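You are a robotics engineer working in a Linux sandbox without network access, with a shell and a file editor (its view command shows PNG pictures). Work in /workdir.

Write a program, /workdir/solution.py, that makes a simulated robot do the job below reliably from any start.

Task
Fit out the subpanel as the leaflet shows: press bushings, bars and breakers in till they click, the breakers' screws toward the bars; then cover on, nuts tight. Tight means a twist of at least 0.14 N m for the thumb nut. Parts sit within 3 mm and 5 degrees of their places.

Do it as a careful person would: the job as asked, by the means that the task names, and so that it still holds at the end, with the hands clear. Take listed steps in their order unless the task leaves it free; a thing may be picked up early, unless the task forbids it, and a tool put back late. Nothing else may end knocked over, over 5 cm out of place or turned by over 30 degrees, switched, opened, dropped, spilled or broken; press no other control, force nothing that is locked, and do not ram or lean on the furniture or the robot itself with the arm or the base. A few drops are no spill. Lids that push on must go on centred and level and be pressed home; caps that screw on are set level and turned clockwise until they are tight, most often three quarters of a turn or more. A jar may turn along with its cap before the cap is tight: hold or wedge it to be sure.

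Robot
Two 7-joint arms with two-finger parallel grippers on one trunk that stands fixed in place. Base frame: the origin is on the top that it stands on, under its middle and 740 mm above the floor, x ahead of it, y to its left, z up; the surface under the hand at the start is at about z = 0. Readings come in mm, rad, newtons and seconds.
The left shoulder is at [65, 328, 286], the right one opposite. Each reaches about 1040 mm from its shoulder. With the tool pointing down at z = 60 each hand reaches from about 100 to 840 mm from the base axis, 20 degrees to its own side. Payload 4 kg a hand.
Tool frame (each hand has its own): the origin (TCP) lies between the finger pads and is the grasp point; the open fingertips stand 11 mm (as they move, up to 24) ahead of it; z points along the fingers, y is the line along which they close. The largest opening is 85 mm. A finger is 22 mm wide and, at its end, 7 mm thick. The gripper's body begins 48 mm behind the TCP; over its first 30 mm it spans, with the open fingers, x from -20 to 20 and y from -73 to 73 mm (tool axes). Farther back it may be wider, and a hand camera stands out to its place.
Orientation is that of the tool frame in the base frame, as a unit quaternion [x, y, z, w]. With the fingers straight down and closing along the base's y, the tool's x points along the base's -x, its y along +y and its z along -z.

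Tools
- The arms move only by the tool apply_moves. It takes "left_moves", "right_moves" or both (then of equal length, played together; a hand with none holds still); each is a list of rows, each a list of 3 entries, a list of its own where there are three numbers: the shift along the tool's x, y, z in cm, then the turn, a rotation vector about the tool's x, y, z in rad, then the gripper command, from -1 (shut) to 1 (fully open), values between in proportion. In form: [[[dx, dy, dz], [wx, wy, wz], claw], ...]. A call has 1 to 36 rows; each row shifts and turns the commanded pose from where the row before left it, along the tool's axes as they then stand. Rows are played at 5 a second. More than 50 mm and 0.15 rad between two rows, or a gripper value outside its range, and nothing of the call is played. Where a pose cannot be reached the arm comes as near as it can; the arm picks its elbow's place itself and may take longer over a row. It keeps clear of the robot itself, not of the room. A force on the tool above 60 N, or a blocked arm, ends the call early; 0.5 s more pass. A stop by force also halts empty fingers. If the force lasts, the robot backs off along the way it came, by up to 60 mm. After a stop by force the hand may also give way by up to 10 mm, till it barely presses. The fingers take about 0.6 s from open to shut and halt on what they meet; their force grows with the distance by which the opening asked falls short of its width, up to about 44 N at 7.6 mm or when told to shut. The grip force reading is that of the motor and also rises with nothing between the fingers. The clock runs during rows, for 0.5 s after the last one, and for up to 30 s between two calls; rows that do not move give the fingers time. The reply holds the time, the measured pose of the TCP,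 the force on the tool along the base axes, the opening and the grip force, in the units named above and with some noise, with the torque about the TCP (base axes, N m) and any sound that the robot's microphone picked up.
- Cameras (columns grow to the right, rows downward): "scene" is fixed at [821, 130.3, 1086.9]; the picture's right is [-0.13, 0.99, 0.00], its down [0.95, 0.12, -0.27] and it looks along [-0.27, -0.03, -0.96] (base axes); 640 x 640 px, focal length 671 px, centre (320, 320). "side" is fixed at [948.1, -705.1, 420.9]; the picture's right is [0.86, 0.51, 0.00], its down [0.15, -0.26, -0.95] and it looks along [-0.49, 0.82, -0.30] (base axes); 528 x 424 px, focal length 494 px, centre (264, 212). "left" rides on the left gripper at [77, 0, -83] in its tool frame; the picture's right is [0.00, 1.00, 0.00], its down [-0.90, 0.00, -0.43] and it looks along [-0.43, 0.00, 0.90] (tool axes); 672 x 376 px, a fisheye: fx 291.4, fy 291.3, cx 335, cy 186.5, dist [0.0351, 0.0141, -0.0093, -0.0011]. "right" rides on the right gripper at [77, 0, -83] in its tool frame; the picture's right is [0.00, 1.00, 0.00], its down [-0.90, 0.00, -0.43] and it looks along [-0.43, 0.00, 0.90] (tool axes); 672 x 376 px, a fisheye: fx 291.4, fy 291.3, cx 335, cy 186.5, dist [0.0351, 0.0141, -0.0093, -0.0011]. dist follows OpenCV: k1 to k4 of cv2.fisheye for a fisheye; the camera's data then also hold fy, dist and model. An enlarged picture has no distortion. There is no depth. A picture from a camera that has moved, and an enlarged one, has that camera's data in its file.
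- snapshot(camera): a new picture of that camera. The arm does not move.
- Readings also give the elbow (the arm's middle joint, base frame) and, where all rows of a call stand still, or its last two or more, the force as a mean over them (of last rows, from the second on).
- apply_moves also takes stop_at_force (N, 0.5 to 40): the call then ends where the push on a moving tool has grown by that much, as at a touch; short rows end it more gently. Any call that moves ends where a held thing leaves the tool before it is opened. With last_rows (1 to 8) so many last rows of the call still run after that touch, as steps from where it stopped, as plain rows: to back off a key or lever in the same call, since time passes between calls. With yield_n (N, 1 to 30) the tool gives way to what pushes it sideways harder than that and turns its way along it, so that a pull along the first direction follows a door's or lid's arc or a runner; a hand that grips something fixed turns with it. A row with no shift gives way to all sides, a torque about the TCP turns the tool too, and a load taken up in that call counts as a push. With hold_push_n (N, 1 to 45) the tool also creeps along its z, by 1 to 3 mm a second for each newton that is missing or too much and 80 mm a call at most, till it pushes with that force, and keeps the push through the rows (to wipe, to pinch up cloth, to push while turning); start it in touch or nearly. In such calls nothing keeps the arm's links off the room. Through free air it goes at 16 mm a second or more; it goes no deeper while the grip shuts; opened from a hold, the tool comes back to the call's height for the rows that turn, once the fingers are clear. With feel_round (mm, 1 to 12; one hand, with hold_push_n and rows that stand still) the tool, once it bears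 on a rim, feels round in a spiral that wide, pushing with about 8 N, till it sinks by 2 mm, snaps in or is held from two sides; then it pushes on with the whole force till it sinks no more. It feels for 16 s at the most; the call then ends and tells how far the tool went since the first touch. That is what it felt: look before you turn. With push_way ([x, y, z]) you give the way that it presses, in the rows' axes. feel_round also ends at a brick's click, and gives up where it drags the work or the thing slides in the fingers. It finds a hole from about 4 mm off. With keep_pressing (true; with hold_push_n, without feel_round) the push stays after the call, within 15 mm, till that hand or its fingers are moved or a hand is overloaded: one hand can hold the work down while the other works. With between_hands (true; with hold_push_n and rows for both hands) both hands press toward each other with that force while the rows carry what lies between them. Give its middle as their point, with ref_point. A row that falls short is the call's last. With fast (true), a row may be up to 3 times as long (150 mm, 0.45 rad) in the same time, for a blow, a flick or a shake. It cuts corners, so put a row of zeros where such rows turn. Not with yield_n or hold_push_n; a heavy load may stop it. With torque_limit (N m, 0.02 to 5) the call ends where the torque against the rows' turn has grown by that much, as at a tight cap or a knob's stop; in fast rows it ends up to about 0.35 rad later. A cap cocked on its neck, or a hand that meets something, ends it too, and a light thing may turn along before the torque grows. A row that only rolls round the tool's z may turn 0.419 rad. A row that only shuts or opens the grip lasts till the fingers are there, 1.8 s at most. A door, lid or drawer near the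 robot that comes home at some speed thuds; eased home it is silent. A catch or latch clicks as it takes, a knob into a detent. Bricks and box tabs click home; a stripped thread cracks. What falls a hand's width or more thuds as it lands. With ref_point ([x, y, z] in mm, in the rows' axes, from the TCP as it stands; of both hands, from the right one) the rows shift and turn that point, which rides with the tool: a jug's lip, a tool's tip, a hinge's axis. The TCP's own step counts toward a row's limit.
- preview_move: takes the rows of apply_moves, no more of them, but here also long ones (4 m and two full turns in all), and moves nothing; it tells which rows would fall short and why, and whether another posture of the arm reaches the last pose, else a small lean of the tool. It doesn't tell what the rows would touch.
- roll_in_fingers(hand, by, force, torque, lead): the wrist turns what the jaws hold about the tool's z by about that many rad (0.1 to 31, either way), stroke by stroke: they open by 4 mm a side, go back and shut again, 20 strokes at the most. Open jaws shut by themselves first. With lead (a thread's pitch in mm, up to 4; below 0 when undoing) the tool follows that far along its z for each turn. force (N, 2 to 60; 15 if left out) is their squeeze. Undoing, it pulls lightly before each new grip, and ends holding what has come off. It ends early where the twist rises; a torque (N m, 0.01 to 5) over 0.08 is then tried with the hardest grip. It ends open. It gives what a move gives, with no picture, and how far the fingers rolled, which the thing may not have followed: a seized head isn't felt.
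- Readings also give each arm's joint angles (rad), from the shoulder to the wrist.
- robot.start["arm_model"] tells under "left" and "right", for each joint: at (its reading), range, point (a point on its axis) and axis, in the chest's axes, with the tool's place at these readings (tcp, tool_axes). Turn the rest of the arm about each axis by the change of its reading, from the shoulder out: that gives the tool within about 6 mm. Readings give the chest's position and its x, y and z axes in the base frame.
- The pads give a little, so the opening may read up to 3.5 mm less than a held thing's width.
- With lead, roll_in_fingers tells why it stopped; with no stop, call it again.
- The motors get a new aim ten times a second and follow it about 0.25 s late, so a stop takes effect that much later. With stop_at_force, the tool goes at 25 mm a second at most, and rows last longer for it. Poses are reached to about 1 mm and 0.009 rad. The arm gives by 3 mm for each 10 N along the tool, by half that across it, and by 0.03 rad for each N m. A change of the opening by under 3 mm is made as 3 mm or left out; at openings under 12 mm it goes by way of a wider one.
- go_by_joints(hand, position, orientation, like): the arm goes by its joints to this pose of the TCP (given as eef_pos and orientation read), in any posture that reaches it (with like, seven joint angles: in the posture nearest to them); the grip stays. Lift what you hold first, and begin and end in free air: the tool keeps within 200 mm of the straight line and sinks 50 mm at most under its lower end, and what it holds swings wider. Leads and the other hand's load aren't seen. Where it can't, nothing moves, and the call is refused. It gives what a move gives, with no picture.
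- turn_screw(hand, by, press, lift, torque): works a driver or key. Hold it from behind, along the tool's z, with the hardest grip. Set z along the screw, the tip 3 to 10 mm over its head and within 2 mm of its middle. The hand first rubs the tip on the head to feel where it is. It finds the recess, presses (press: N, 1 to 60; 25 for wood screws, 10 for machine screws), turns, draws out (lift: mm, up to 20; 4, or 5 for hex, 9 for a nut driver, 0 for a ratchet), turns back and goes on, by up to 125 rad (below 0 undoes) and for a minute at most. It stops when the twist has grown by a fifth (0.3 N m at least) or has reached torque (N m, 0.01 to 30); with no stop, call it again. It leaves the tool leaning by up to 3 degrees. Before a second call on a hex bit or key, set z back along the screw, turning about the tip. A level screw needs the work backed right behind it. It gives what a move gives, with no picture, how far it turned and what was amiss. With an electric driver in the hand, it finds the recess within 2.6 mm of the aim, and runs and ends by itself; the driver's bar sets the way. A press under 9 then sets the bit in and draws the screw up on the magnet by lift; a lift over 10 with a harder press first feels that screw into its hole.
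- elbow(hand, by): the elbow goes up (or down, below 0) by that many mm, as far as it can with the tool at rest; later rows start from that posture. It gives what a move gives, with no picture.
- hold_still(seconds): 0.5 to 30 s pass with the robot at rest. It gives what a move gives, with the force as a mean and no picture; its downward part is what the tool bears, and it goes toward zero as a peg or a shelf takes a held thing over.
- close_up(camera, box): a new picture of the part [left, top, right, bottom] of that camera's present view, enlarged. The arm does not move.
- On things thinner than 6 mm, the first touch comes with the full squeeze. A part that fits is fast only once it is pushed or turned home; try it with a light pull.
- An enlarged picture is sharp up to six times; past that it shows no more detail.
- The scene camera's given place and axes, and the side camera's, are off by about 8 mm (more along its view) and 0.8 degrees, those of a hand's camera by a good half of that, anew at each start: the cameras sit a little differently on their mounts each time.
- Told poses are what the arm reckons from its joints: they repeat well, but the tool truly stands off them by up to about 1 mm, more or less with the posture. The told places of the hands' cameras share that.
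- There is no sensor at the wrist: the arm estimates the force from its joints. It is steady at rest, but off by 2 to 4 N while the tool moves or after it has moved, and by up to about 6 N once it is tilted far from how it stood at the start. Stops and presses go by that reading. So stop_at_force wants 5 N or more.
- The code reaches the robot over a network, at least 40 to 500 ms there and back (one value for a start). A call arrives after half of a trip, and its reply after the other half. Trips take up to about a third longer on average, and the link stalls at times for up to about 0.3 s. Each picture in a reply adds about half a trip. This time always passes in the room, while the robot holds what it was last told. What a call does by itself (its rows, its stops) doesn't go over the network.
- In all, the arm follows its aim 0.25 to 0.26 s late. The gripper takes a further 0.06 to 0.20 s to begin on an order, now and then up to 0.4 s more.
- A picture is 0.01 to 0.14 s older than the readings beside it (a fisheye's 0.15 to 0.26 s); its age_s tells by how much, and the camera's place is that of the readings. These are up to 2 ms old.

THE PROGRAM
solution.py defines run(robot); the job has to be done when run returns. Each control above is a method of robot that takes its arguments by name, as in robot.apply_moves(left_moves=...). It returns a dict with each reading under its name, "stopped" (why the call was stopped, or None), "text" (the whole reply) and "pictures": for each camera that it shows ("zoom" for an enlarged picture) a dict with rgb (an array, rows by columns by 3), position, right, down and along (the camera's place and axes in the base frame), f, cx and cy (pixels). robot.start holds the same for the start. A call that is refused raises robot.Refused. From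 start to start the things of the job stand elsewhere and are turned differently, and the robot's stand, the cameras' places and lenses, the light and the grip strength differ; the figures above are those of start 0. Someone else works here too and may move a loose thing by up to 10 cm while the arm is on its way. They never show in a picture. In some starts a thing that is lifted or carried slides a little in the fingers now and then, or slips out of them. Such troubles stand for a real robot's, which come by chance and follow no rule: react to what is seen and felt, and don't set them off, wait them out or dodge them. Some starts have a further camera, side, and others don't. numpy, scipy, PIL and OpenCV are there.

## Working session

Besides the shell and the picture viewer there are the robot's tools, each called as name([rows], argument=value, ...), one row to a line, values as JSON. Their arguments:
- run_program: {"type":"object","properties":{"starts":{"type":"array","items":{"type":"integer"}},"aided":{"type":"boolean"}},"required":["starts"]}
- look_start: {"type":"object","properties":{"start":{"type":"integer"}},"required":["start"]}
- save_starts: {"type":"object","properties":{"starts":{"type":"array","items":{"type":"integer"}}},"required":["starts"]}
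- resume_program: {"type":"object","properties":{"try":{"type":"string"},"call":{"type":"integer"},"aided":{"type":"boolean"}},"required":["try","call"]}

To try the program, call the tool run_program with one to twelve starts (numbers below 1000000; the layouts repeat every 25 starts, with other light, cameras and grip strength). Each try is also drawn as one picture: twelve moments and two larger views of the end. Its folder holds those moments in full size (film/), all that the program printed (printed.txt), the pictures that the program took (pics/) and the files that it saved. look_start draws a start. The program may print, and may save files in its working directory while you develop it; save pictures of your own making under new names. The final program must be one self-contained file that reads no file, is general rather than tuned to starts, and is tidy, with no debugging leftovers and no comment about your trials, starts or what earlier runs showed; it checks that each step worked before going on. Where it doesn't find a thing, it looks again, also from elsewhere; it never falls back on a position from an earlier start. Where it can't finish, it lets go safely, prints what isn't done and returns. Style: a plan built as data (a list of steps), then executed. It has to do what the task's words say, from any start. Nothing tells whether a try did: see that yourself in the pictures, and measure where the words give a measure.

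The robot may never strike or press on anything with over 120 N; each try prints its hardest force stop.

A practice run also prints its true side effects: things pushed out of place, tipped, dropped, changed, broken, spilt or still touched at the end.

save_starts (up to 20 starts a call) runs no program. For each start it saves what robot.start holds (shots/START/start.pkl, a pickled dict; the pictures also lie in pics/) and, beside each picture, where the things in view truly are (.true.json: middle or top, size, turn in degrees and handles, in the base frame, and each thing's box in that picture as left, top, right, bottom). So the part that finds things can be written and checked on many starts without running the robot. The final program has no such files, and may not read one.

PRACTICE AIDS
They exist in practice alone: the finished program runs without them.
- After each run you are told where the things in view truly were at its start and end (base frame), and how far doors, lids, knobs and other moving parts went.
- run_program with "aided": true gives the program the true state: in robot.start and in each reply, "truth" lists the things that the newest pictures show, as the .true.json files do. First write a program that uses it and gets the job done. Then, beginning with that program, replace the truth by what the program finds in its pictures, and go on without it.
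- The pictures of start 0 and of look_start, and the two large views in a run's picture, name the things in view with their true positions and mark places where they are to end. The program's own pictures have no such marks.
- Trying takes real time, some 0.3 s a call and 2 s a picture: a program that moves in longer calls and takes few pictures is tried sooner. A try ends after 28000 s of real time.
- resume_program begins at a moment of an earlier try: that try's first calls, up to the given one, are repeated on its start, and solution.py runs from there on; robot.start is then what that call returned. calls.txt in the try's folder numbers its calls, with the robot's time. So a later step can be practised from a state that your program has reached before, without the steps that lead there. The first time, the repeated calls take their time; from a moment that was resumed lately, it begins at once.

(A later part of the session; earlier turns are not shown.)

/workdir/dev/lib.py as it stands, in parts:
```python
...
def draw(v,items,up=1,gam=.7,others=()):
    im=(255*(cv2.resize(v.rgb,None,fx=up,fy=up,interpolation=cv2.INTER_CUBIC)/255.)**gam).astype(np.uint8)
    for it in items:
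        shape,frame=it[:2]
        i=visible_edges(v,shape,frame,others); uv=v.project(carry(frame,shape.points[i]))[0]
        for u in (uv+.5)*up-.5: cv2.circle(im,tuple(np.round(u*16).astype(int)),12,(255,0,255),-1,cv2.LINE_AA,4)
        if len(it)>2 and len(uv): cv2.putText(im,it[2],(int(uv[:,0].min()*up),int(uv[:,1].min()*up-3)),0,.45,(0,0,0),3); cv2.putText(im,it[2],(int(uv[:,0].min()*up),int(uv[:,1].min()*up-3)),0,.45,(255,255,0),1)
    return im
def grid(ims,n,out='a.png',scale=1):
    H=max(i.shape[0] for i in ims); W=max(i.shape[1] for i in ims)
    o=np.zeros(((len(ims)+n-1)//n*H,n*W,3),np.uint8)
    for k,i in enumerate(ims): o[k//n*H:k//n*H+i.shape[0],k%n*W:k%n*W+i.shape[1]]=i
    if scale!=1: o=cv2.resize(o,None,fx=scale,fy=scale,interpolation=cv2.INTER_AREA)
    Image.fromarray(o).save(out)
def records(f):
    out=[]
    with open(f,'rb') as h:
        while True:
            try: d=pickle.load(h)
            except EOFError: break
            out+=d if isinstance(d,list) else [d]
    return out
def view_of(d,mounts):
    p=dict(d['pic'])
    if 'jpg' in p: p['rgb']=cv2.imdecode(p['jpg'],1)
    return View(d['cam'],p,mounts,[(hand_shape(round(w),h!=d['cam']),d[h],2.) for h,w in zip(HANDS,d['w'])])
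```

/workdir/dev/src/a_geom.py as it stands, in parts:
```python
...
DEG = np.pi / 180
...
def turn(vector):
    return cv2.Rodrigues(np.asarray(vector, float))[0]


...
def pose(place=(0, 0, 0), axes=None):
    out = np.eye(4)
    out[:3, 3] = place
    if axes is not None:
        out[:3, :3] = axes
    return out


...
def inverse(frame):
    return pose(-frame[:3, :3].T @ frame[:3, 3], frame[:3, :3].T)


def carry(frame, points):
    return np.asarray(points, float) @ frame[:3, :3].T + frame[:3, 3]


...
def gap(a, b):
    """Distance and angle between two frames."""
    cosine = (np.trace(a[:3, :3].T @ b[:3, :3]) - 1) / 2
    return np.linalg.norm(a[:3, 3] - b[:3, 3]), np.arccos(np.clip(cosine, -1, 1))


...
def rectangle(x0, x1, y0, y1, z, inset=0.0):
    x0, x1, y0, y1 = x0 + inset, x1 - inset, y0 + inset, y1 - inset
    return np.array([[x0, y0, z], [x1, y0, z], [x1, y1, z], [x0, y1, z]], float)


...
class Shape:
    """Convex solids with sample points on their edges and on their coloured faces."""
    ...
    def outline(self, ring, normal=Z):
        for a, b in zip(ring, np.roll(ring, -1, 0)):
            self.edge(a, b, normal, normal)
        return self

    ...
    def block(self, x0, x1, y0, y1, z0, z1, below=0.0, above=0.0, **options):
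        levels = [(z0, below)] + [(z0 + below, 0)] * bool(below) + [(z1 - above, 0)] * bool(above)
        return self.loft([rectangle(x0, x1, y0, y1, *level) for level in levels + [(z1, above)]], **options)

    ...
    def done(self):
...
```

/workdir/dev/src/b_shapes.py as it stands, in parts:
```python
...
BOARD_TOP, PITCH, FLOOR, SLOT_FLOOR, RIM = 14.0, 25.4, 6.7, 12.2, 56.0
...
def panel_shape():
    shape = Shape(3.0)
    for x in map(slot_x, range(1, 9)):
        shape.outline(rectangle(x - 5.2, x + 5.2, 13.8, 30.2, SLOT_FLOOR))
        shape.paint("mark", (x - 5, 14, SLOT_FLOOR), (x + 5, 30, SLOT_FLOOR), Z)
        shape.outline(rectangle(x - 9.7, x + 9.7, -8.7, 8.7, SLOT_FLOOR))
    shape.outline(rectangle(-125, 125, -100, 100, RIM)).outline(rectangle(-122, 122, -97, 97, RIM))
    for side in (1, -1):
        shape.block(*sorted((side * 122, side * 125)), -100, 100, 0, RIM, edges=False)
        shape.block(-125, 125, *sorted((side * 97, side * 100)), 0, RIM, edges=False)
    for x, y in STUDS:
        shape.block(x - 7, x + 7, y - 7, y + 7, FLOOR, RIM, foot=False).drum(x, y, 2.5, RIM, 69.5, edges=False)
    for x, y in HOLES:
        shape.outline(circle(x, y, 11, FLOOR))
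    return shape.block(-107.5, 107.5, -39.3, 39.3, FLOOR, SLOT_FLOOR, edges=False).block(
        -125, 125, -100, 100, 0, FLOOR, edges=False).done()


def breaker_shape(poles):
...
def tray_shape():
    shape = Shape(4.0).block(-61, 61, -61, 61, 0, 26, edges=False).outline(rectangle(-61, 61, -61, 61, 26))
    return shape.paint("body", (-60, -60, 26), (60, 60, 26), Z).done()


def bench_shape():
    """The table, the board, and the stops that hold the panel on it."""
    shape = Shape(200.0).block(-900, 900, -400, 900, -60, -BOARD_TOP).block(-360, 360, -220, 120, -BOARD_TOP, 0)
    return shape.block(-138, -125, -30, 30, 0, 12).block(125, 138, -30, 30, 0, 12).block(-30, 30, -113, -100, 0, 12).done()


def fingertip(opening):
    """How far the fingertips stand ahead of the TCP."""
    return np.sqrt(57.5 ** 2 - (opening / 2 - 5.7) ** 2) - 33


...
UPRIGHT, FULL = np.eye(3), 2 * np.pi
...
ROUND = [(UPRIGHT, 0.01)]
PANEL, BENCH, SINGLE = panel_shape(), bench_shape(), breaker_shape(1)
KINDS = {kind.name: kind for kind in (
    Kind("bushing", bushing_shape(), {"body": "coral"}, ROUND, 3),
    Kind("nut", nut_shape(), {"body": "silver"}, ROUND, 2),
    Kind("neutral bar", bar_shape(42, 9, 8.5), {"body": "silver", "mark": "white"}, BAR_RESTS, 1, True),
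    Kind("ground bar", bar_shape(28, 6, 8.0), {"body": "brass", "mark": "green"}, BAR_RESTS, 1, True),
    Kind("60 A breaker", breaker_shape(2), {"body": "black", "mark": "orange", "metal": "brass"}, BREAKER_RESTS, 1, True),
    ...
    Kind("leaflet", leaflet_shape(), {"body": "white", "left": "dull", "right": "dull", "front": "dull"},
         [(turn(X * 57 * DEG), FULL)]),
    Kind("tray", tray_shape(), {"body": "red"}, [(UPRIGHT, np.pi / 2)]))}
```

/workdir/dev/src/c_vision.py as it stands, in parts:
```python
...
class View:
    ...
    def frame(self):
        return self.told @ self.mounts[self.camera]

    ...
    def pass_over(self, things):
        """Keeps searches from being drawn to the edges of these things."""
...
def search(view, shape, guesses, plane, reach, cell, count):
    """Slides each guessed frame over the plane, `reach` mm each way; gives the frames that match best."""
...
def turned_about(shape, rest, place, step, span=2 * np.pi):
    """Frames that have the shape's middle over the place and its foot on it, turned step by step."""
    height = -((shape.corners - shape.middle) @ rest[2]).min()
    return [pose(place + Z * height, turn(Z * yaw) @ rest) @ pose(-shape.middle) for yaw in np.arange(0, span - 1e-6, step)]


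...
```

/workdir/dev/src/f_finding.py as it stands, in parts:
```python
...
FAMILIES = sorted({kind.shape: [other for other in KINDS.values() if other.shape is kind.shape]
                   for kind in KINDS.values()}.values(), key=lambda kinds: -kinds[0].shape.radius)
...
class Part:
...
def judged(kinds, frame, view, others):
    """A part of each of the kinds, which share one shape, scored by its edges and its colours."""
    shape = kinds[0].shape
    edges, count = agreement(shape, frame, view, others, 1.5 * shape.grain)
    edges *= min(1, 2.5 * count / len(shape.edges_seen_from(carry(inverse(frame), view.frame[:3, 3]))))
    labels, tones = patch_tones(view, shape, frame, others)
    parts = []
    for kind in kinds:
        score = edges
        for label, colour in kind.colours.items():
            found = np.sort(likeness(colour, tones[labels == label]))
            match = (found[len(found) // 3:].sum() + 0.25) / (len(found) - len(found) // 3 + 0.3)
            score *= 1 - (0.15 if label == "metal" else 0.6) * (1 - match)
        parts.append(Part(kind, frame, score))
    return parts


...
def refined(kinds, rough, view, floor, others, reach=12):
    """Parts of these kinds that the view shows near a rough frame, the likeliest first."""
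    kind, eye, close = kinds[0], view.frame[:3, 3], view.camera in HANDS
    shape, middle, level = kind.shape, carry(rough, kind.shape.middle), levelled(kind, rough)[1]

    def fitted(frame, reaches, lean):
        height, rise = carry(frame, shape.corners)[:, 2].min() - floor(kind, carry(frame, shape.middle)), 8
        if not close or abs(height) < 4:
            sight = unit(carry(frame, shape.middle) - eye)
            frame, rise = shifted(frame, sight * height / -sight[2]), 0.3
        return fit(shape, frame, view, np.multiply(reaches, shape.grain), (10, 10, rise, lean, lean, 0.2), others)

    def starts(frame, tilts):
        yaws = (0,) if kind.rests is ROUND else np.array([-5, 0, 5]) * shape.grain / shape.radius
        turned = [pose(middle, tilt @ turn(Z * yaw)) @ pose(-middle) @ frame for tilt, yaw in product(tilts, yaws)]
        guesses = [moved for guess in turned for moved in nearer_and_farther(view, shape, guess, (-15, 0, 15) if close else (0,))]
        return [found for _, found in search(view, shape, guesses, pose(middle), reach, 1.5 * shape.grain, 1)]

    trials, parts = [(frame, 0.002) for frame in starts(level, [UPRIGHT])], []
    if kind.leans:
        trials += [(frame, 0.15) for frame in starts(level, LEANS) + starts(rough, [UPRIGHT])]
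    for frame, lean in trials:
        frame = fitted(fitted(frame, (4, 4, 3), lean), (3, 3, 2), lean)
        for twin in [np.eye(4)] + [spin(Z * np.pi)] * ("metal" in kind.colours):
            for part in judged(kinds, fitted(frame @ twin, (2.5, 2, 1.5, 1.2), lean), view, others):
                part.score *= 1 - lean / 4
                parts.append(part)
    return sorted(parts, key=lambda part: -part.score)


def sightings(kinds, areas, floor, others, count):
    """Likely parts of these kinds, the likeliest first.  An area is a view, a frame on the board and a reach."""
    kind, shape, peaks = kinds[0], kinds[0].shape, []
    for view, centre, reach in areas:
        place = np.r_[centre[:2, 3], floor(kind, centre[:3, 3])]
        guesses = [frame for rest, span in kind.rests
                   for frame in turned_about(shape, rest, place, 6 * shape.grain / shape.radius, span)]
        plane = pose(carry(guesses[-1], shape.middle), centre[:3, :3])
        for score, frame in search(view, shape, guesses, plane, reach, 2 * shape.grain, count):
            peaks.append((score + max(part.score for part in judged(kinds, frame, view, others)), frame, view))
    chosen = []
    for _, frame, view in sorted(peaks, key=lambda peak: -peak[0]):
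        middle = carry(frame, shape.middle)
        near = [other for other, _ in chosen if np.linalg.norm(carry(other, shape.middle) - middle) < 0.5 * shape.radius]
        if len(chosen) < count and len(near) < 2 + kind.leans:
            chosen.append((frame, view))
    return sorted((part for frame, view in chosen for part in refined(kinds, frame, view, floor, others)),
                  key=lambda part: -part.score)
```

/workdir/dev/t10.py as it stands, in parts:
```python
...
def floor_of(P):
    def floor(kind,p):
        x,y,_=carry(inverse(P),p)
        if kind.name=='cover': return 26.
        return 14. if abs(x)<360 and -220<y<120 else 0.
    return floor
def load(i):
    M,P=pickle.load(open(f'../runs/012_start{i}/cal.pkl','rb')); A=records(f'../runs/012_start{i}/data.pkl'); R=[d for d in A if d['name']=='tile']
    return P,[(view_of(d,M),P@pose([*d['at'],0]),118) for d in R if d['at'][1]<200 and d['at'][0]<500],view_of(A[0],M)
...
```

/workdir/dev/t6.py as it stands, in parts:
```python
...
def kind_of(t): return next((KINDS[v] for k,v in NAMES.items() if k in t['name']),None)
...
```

```bash
cd /workdir/dev; sed -i 's|edges \*= min(1, 2.5 \* count / len(shape.edges_seen_from(carry(inverse(frame), view.frame\[:3, 3\]))))|edges *= min(1, 2.5 * count / (1 + len(shape.edges_seen_from(carry(inverse(frame), view.frame[:3, 3])))))|' src/f_finding.py
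export OMP_NUM_THREADS=1 OPENBLAS_NUM_THREADS=1; (python t10.py 0 1 2 6 7 9 > o1.txt 2>&1 &  python t10.py 4 5 12 13 16 17 > o2.txt 2>&1; wait); cat o1.txt o2.txt | grep -v '^[0-9]' | tr ';' '\n' | grep -E '\*\*|MISS| co |tray' | tr '\n' ';' | sed 's/  co/\nco/g'; grep -h '^[0-9]' o1.txt o2.txt
```

```text
  
co 84/33/0; le 68/42/0 **[6. 0. 1.] t56/0 tray ['0.48'];  
co 82/34/0; 20 52/35/23 **[  15. -193.   24.] t0/104; nu 81/44/17 tray ['0.48'];  
co 79/33/0; 20 A breaker MISSING; 20 A breaker MISSING; le 50/50/0 **[165. -86.  14.] t56/0 tray ['0.38'];  
co 84/38/0; nu 72/29/12 tray ['0.56'];  
co 78/37/0; nu 66/44/9 tray ['0.47'];  
co 78/40/0; nu 86/35/16 tray ['0.40'];  
co 76/39/0; ne 45/44/0 **[  80. -534.    1.] t17/94; 15 65/23/31 **[  86. -119.    7.] t90/73; le 71/43/0 **[ 8. -5.  1.] t57/0 tray ['0.38'];  
co 82/38/0; 20 47/36/24 **[ 2. -3.  5.] t85/90; le 70/46/0 **[ 4. -6.  1.] t57/0 tray ['0.43'];  
co 82/37/0; le 42/36/0 **[20. 15.  0.] t57/0 tray ['0.47'];  
co 77/36/0; 15 60/18/28 **[ 5. -8. 17.] t73/90; nu 68/30/13 tray ['0.46'];  
co 81/38/0; le 73/42/0 **[ 7. -4.  1.] t57/0 tray ['0.51'];  
co 77/32/0; 20 59/35/29 **[157. -21.  -2.] t111/66; 15 64/25/31 **[ 2. -4. 11.] t86/90; nu 75/41/9 tray ['0.60'];0 le2.1 co2.0 tr0.9 603.4 306.5 ne1.5 gr1.2 bu0.6 nu0.4 tr0.9
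1 le1.1 co1.6 tr0.7 602.7 305.0 ne1.4 gr1.1 bu0.6 nu0.4 le1.2 tr0.9 203.3 203.7
2 le1.5 co2.3 tr1.0 604.2 307.3 ne1.7 gr1.1 bu0.5 nu0.4 le1.2 tr0.8 204.7 tr1.3 205.0
6 le1.6 co2.1 tr0.7 602.9 304.9 ne1.4 gr1.1 bu0.6 nu0.4 203.2 ne1.6
7 le1.1 co1.6 tr0.7 603.0 305.4 ne2.2 gr2.3 bu1.2 nu0.9 tr1.7
9 le1.7 co2.3 tr1.0 603.9 306.3 ne1.7 gr1.3 bu0.6 nu0.4 tr0.9 tr0.9
4 le1.6 co2.3 tr0.7 602.8 306.4 ne1.5 gr1.2 bu0.7 nu0.6 tr0.9 152.7 ne1.6 tr0.9 152.9
5 le1.1 co1.7 tr0.8 603.9 307.6 ne2.5 gr2.1 bu1.1 nu0.8 le2.3 tr1.6 204.8
12 le1.1 co1.6 tr0.7 602.8 305.4 ne2.1 gr2.0 bu0.9 nu0.7 le2.1 tr1.4 303.2
13 le1.1 co1.7 tr0.7 602.9 305.1 ne1.4 gr1.2 bu0.6 nu0.4 tr0.8 202.8
16 le1.0 co1.5 tr0.7 602.7 305.3 ne2.2 gr1.6 bu0.8 nu0.6 tr1.0
17 le1.3 co1.8 tr0.9 603.5 305.7 ne1.5 gr1.2 bu0.6 nu0.4 le1.3 202.8 202.8
```

```bash
cd /workdir/dev; cat > t13.py <<'E'
from t10 import *
ims=[]
for i,c,n in((2,(555,350,21),'20 A breaker'),(4,(630,336,21),'neutral bar'),(4,(427,439,19),'15 A breaker'),(17,(521,301,23),'20 A breaker'),(1,(207,310,23),'20 A breaker')):
    P,areas,whole=load(i); k=KINDS[n]; S=k.shape; c=np.array(c,float)
    G=[Part(KINDS[n],f,s) for n,f,s in pickle.load(open(f'../runs/012_start{i}/parts.pkl','rb')) if s>.5]
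    others=[(PANEL,P,.5)]+[g.screen for g in G]; allp=[]
    for v,pl,reach in areas:
        v.pass_over(others)
        g=[f for r,sp in k.rests for f in turned_about(S,r,pl[:3,3],6/S.radius,sp)]
        for s,f in search(v,S,g,pose(carry(g[-1],S.middle),P[:3,:3]),reach,2,8): allp.append((s,judged([k],f,v,others)[0].score,f,v))
    allp.sort(key=lambda p:-p[0]-p[1])
    print(i,n,[('%.2f %.2f'%(s,j),carry(inverse(P),carry(f,S.middle))[:2].astype(int).tolist()) for s,j,f,v in allp[:8]])
    print('   true',carry(inverse(P),c)[:2].round(),[(r,'%.2f %.2f'%(s,j)) for r,(s,j,f,v) in enumerate(allp) if np.linalg.norm(carry(f,S.middle)-c)<20][:4])
    v=min(areas,key=lambda a:np.abs(carry(inverse(a[1]),c))[:2].max())[0]
    v.rgb=v.rgb//(2-v.unexplained[...,None]); ims.append(draw(v,[(S,f) for s,j,f,w in allp[:12] if w is v]))
P,areas,whole=load(2); ims.append(draw(whole,[(KINDS[n].shape,f) for n,f,s in pickle.load(open(f'../runs/012_start2/parts.pkl','rb'))]))
grid(ims,3,scale=.85)
E
python t13.py
```

```text
2 20 A breaker [('0.63 0.17', [-168, -260]), ('0.62 0.14', [-157, -261]), ('0.61 0.12', [-153, -247]), ('0.61 0.11', [-130, -247]), ('0.55 0.17', [-101, 185]), ('0.62 0.11', [-148, -247]), ('0.56 0.14', [-101, 185]), ('0.56 0.12', [8, -247])]
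   true [290. 142.] [(41, '0.39 0.14'), (45, '0.39 0.11'), (47, '0.38 0.10'), (49, '0.38 0.10')]
4 neutral bar [('0.62 0.39', [-163, -273]), ('0.61 0.39', [-130, -273]), ('0.59 0.37', [-243, -273]), ('0.59 0.38', [-223, -273]), ('0.59 0.37', [-161, -273]), ('0.60 0.36', [-185, -273]), ('0.59 0.37', [-203, -273]), ('0.59 0.37', [-295, -273])]
   true [ 287. -195.] [(8, '0.60 0.35'), (9, '0.59 0.35'), (10, '0.55 0.29'), (11, '0.54 0.28')]
4 15 A breaker [('0.71 0.11', [-122, -257]), ('0.69 0.12', [-131, -257]), ('0.69 0.10', [-167, -257]), ('0.68 0.12', [-167, -257]), ('0.63 0.13', [221, -256]), ('0.63 0.12', [182, -256]), ('0.63 0.13', [159, -257]), ('0.65 0.10', [-130, -247])]
   true [390.   8.] [(26, '0.41 0.20'), (31, '0.42 0.13'), (33, '0.39 0.13')]
17 20 A breaker [('0.60 0.20', [-113, 183]), ('0.65 0.13', [-167, -247]), ('0.65 0.11', [-165, -259]), ('0.65 0.12', [-155, -247]), ('0.67 0.08', [-167, -259]), ('0.65 0.09', [-127, -259]), ('0.57 0.17', [-112, 183]), ('0.59 0.13', [-12, -247])]
   true [281. 130.] [(29, '0.51 0.11'), (37, '0.45 0.11'), (40, '0.43 0.12'), (45, '0.41 0.11')]
1 20 A breaker [('0.51 0.32', [22, 130]), ('0.52 0.25', [370, -79]), ('0.47 0.29', [52, 130]), ('0.58 0.13', [24, 188]), ('0.57 0.13', [-187, 188]), ('0.56 0.13', [-187, 188]), ('0.56 0.13', [22, 182]), ('0.56 0.12', [22, 188])]
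   true [372. -81.] [(1, '0.52 0.25'), (9, '0.53 0.12'), (26, '0.45 0.13'), (27, '0.45 0.10')]
```

View /workdir/dev/a.png

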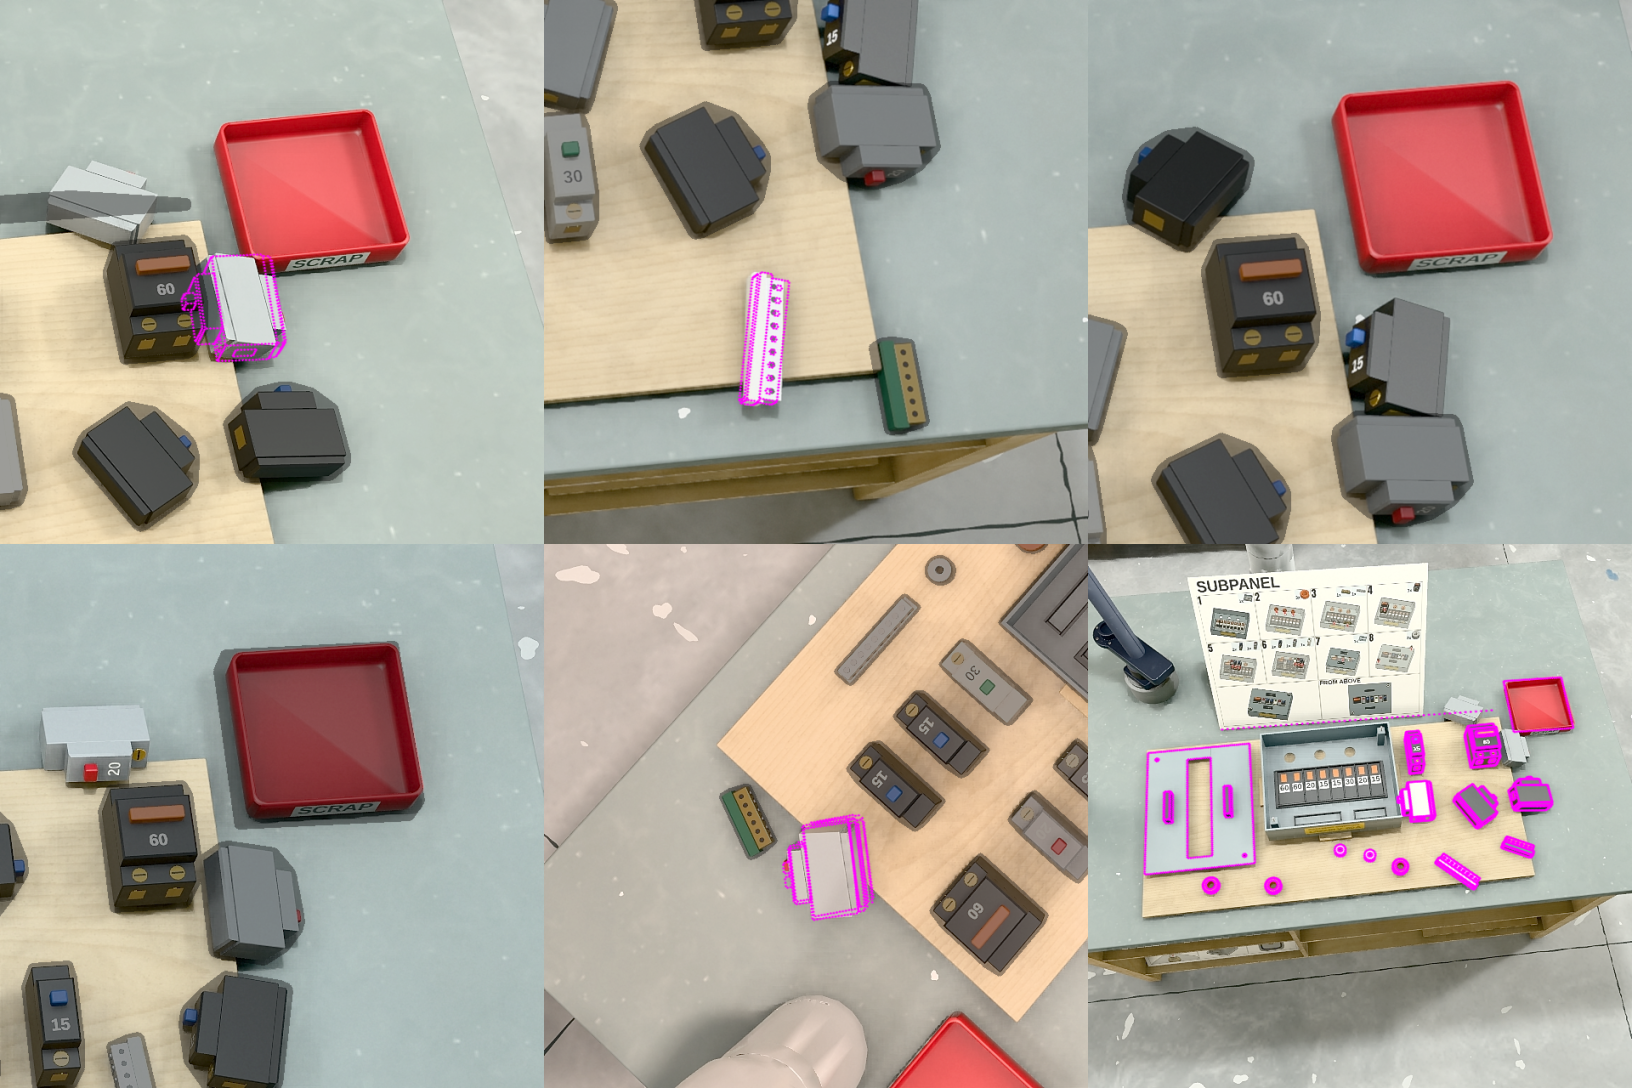

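```bash
cd /workdir/dev; python - <<'E'
s=open('src/f_finding.py').read()
s=s.replace("turned_about(shape, rest, place, 6","turned_about(shape, centre[:3, :3] @ rest, place, 6")
open('src/f_finding.py','w').write(s)
s=open('src/b_shapes.py').read()
s=s.replace("[(turn(X * 57 * DEG), FULL)]","[(turn(-Z * 0.3) @ turn(X * 57 * DEG), 0.6)]")
s=s.replace('''edges=False).outline(rectangle(-61, 61, -61, 61, 26))
''','''edges=False)
    shape.outline(rectangle(-61, 61, -61, 61, 26)).outline(rectangle(-57.5, 57.5, -57.5, 57.5, 26))
''')
s=s.replace('''def fingertip(opening):''','''def bench_edges():
    """The board's sides and the table's front."""
    spans = [(-360, 360, y, y + 0.1) for y in (-220, 120)] + [(x, x + 0.1, -220, 120) for x in (-360, 360)]
    return [Shape(1e3).block(*span, -BOARD_TOP, 0).done() for span in spans + [(-700, 700, -500, -260)]]


def fingertip(opening):''')
s=s.replace("PANEL, BENCH, SINGLE = panel_shape(), bench_shape(), breaker_shape(1)","PANEL, BENCH, BENCH_EDGES, SINGLE = panel_shape(), bench_shape(), bench_edges(), breaker_shape(1)")
s=s.replace("(-700, 700, -500, -260)]]","(-700, 700, -500, -262)]]")
open('src/b_shapes.py','w').write(s)
s=open('t10.py').read().replace("v.pass_over(others)","v.pass_over(others+[(e,P,0) for e in BENCH_EDGES])"); open('t10.py','w').write(s)
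E
cat > r10.sh <<'E'
export OMP_NUM_THREADS=1 OPENBLAS_NUM_THREADS=1; (python t10.py 0 1 2 6 7 9 > o1.txt 2>&1 &  python t10.py 4 5 12 13 16 17 > o2.txt 2>&1; wait); cat o1.txt o2.txt | sed -E 's/^([0-9]+) .*/@\1/' | tr ';' '\n' | grep -E '\*\*|MISS|^@|tray|Error' | tr '\n' ';' | tr '@' '\n'; echo; grep -h '^[0-9]' o1.txt o2.txt | cut -d' ' -f1,11-
E
bash r10.sh
```

```text
0; le 56/39/0 **[ 2. -3.  1.] t57/0 tray ['0.39'];
1; nu 77/48/18 tray ['0.36'];
2; 20 57/47/55 **[-129.   10.    0.] t103/115; le 50/24/0 **[ 7. -3.  0.] t57/0 tray ['0.42'];
6; nu 72/31/13 tray ['0.36'];
7; nu 67/48/9 tray ['0.37'];
9; nu 86/35/16 tray ['0.36'];
4; 20 55/31/27 **[ 6. -1. 10.] t94/90; le 71/46/0 **[ 8. -5.  1.] t57/0 tray ['0.39'];
5; ne 60/36/20 **[ 3. -7. 19.] t89/94; 20 50/36/24 **[ 4. -6. 12.] t85/90; le 66/40/0 **[ 8. -2.  1.] t57/0 tray ['0.39'];
12; le 52/30/0 **[22. 22.  0.] t57/0 tray ['0.43'];
13; 15 56/24/28 **[ 0. -9. 13.] t97/90; nu 70/47/14 tray ['0.40'];
16; 15 77/13/34 **[ 1. -1.  5.] t99/90; le 54/33/0 **[ 3. -5.  1.] t57/0 tray ['0.32'];
17; 15 69/24/31 **[ 2. -4. 10.] t86/90; nu 77/42/10 tray ['0.42'];
0 tr1.1 tr1.1
1 le0.8 tr1.3 153.0 tr1.1
2 le0.8 tr1.1 205.1 203.8
6 tr1.1 204.3 ne1.9 tr1.2
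7 tr1.1 tr1.1
9 tr1.5 204.2 tr1.1
4 tr1.7 tr1.7
5 tr1.5 203.6 tr1.1
12 tr1.0 303.3
13 tr1.1 tr1.1
16 tr1.0 202.8 tr1.0 202.8
17 le1.2 tr1.6 204.8
```

```bash
cd /workdir/dev; python - <<'E'
s=open('src/f_finding.py').read()
s=s.replace("part.score *= 1 - lean / 4","part.score *= 1 - lean * (0.25 if close else 0.7)")
open('src/f_finding.py','w').write(s)
s=open('src/b_shapes.py').read()
s=s.replace('''.block(-61, 61, -61, 61, 0, 26, edges=False)
    shape.outline(rectangle(-61, 61, -61, 61, 26)).outline(rectangle(-57.5, 57.5, -57.5, 57.5, 26))
''','''.block(-60, 60, -60, 60, 0, 26)
''')
open('src/b_shapes.py','w').write(s)
E
cat > t14.py <<'E'
from t10 import *
ims=[]
for i in (4,12):
    M,P=pickle.load(open(f'../runs/011_start{i}/cal.pkl','rb')); G=[Part(KINDS[n],f,s) for n,f,s in pickle.load(open(f'../runs/012_start{i}/parts.pkl','rb'))]
    for d in records(f'../runs/011_start{i}/data.pkl'):
        if d['name']!='close': continue
        v=view_of(d,M); t=d['truth']; k=kind_of(t); g=min(G,key=lambda g:np.linalg.norm(g.middle-t['centre'])); t0=time.time()
        fam=next(f for f in FAMILIES if k in f)
        ps=refined(fam,g.frame,v,floor_of(P),[(PANEL,P,.5)]+[o.screen for o in G if o is not g],15); p=ps[0]
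        flip=max([q.score for q in ps if q.kind is not k or gap(q.frame,p.frame)[1]>1],default=0)
        print(i,k.name,p.kind is k,'%.2f %.2f'%(p.score,flip),(g.middle-t['centre']).round(),(p.middle-t['centre']).round(1),'t%d/%d'%(np.degrees(np.arccos(p.frame[2,2])),t['tilt']),'%.1fs'%(time.time()-t0))
        ims.append(cv2.resize(draw(v,[(k.shape,p.frame)])[136:536,136:536],(300,300),interpolation=cv2.INTER_AREA))
grid(ims,6)
E
python t14.py
```

```text
4 15 A breaker True 0.84 0.36 [ 1. -1.  2.] [ 1.4 -0.7 -4.8] t72/73 0.5s
4 20 A breaker True 0.50 0.29 [-0. -1. -1.] [ 3.3 -1.3  0.8] t89/90 0.5s
4 ground bar True 0.82 0.00 [ 0. -1. -0.] [ 5.9 -2.2 -0.2] t94/94 0.3s
4 60 A breaker True 0.68 0.24 [ 1. -1. -0.] [ 3.  -2.1 -0.7] t0/0 0.6s
4 neutral bar True 0.86 0.00 [ 0. -2. -0.] [ 2.3 -2.4 -0. ] t94/94 0.4s
4 15 A breaker True 0.77 0.33 [ 1. -1.  0.] [ 1.8 -1.4  0.1] t89/90 0.5s
4 15 A breaker True 0.62 0.50 [ 1. -2.  1.] [ 5.8 -0.1  0.7] t101/100 0.5s
4 20 A breaker True 0.67 0.32 [ 6. -1. 10.] [ 2.6 -0.8 -0. ] t90/90 0.5s
4 30 A breaker True 0.68 0.26 [ 1. -1. -0.] [ 3.5 -2.6 -0.5] t0/0 0.4s
4 nut True 0.81 0.00 [ 1. -1. -0.] [ 2.6 -0.5 -0.5] t0/0 0.0s
4 bushing True 0.45 0.00 [ 1. -1.  0.] [ 2.8 -1.7  0. ] t0/0 0.0s
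4 cover True 0.85 0.00 [ 2. -1.  1.] [-1.1 -1.6 -0.6] t0/0 0.1s
12 20 A breaker True 0.60 0.25 [-2. -0. -3.] [ 1.4 -1.4  0.3] t80/83 0.5s
12 ground bar True 0.88 0.00 [-1. -1. -0.] [ 0.7 -1.5 -0.1] t94/94 0.3s
12 15 A breaker True 0.77 0.35 [ 1. -1.  0.] [ 0.9 -1.9 -0.1] t90/90 0.5s
12 60 A breaker True 0.67 0.34 [ 0. -0.  0.] [ 1.9 -1.3 -0.2] t90/90 0.6s
12 neutral bar True 0.87 0.00 [-1. -0. -0.] [ 0.6 -0.3 -0.1] t94/94 0.3s
12 20 A breaker True 0.75 0.32 [ 0. -1. -0.] [ 0.9 -2.2 -0.6] t0/0 0.5s
12 15 A breaker True 0.68 0.31 [ 0. -1.  0.] [ 1.6 -1.9  0. ] t90/90 0.5s
12 30 A breaker True 0.59 0.59 [-1. -0.  0.] [ 1.3 -1.9  2.2] t86/90 0.5s
12 nut True 0.65 0.00 [ 0. -0. -1.] [ 1.3 -0.3 -0.5] t0/0 0.0s
12 bushing True 0.31 0.00 [-0. -1.  0.] [ 6.3  0.5 -0. ] t0/0 0.0s
12 cover True 0.87 0.00 [0. 0. 0.] [-1.2  0.5  0. ] t0/0 0.1s
```

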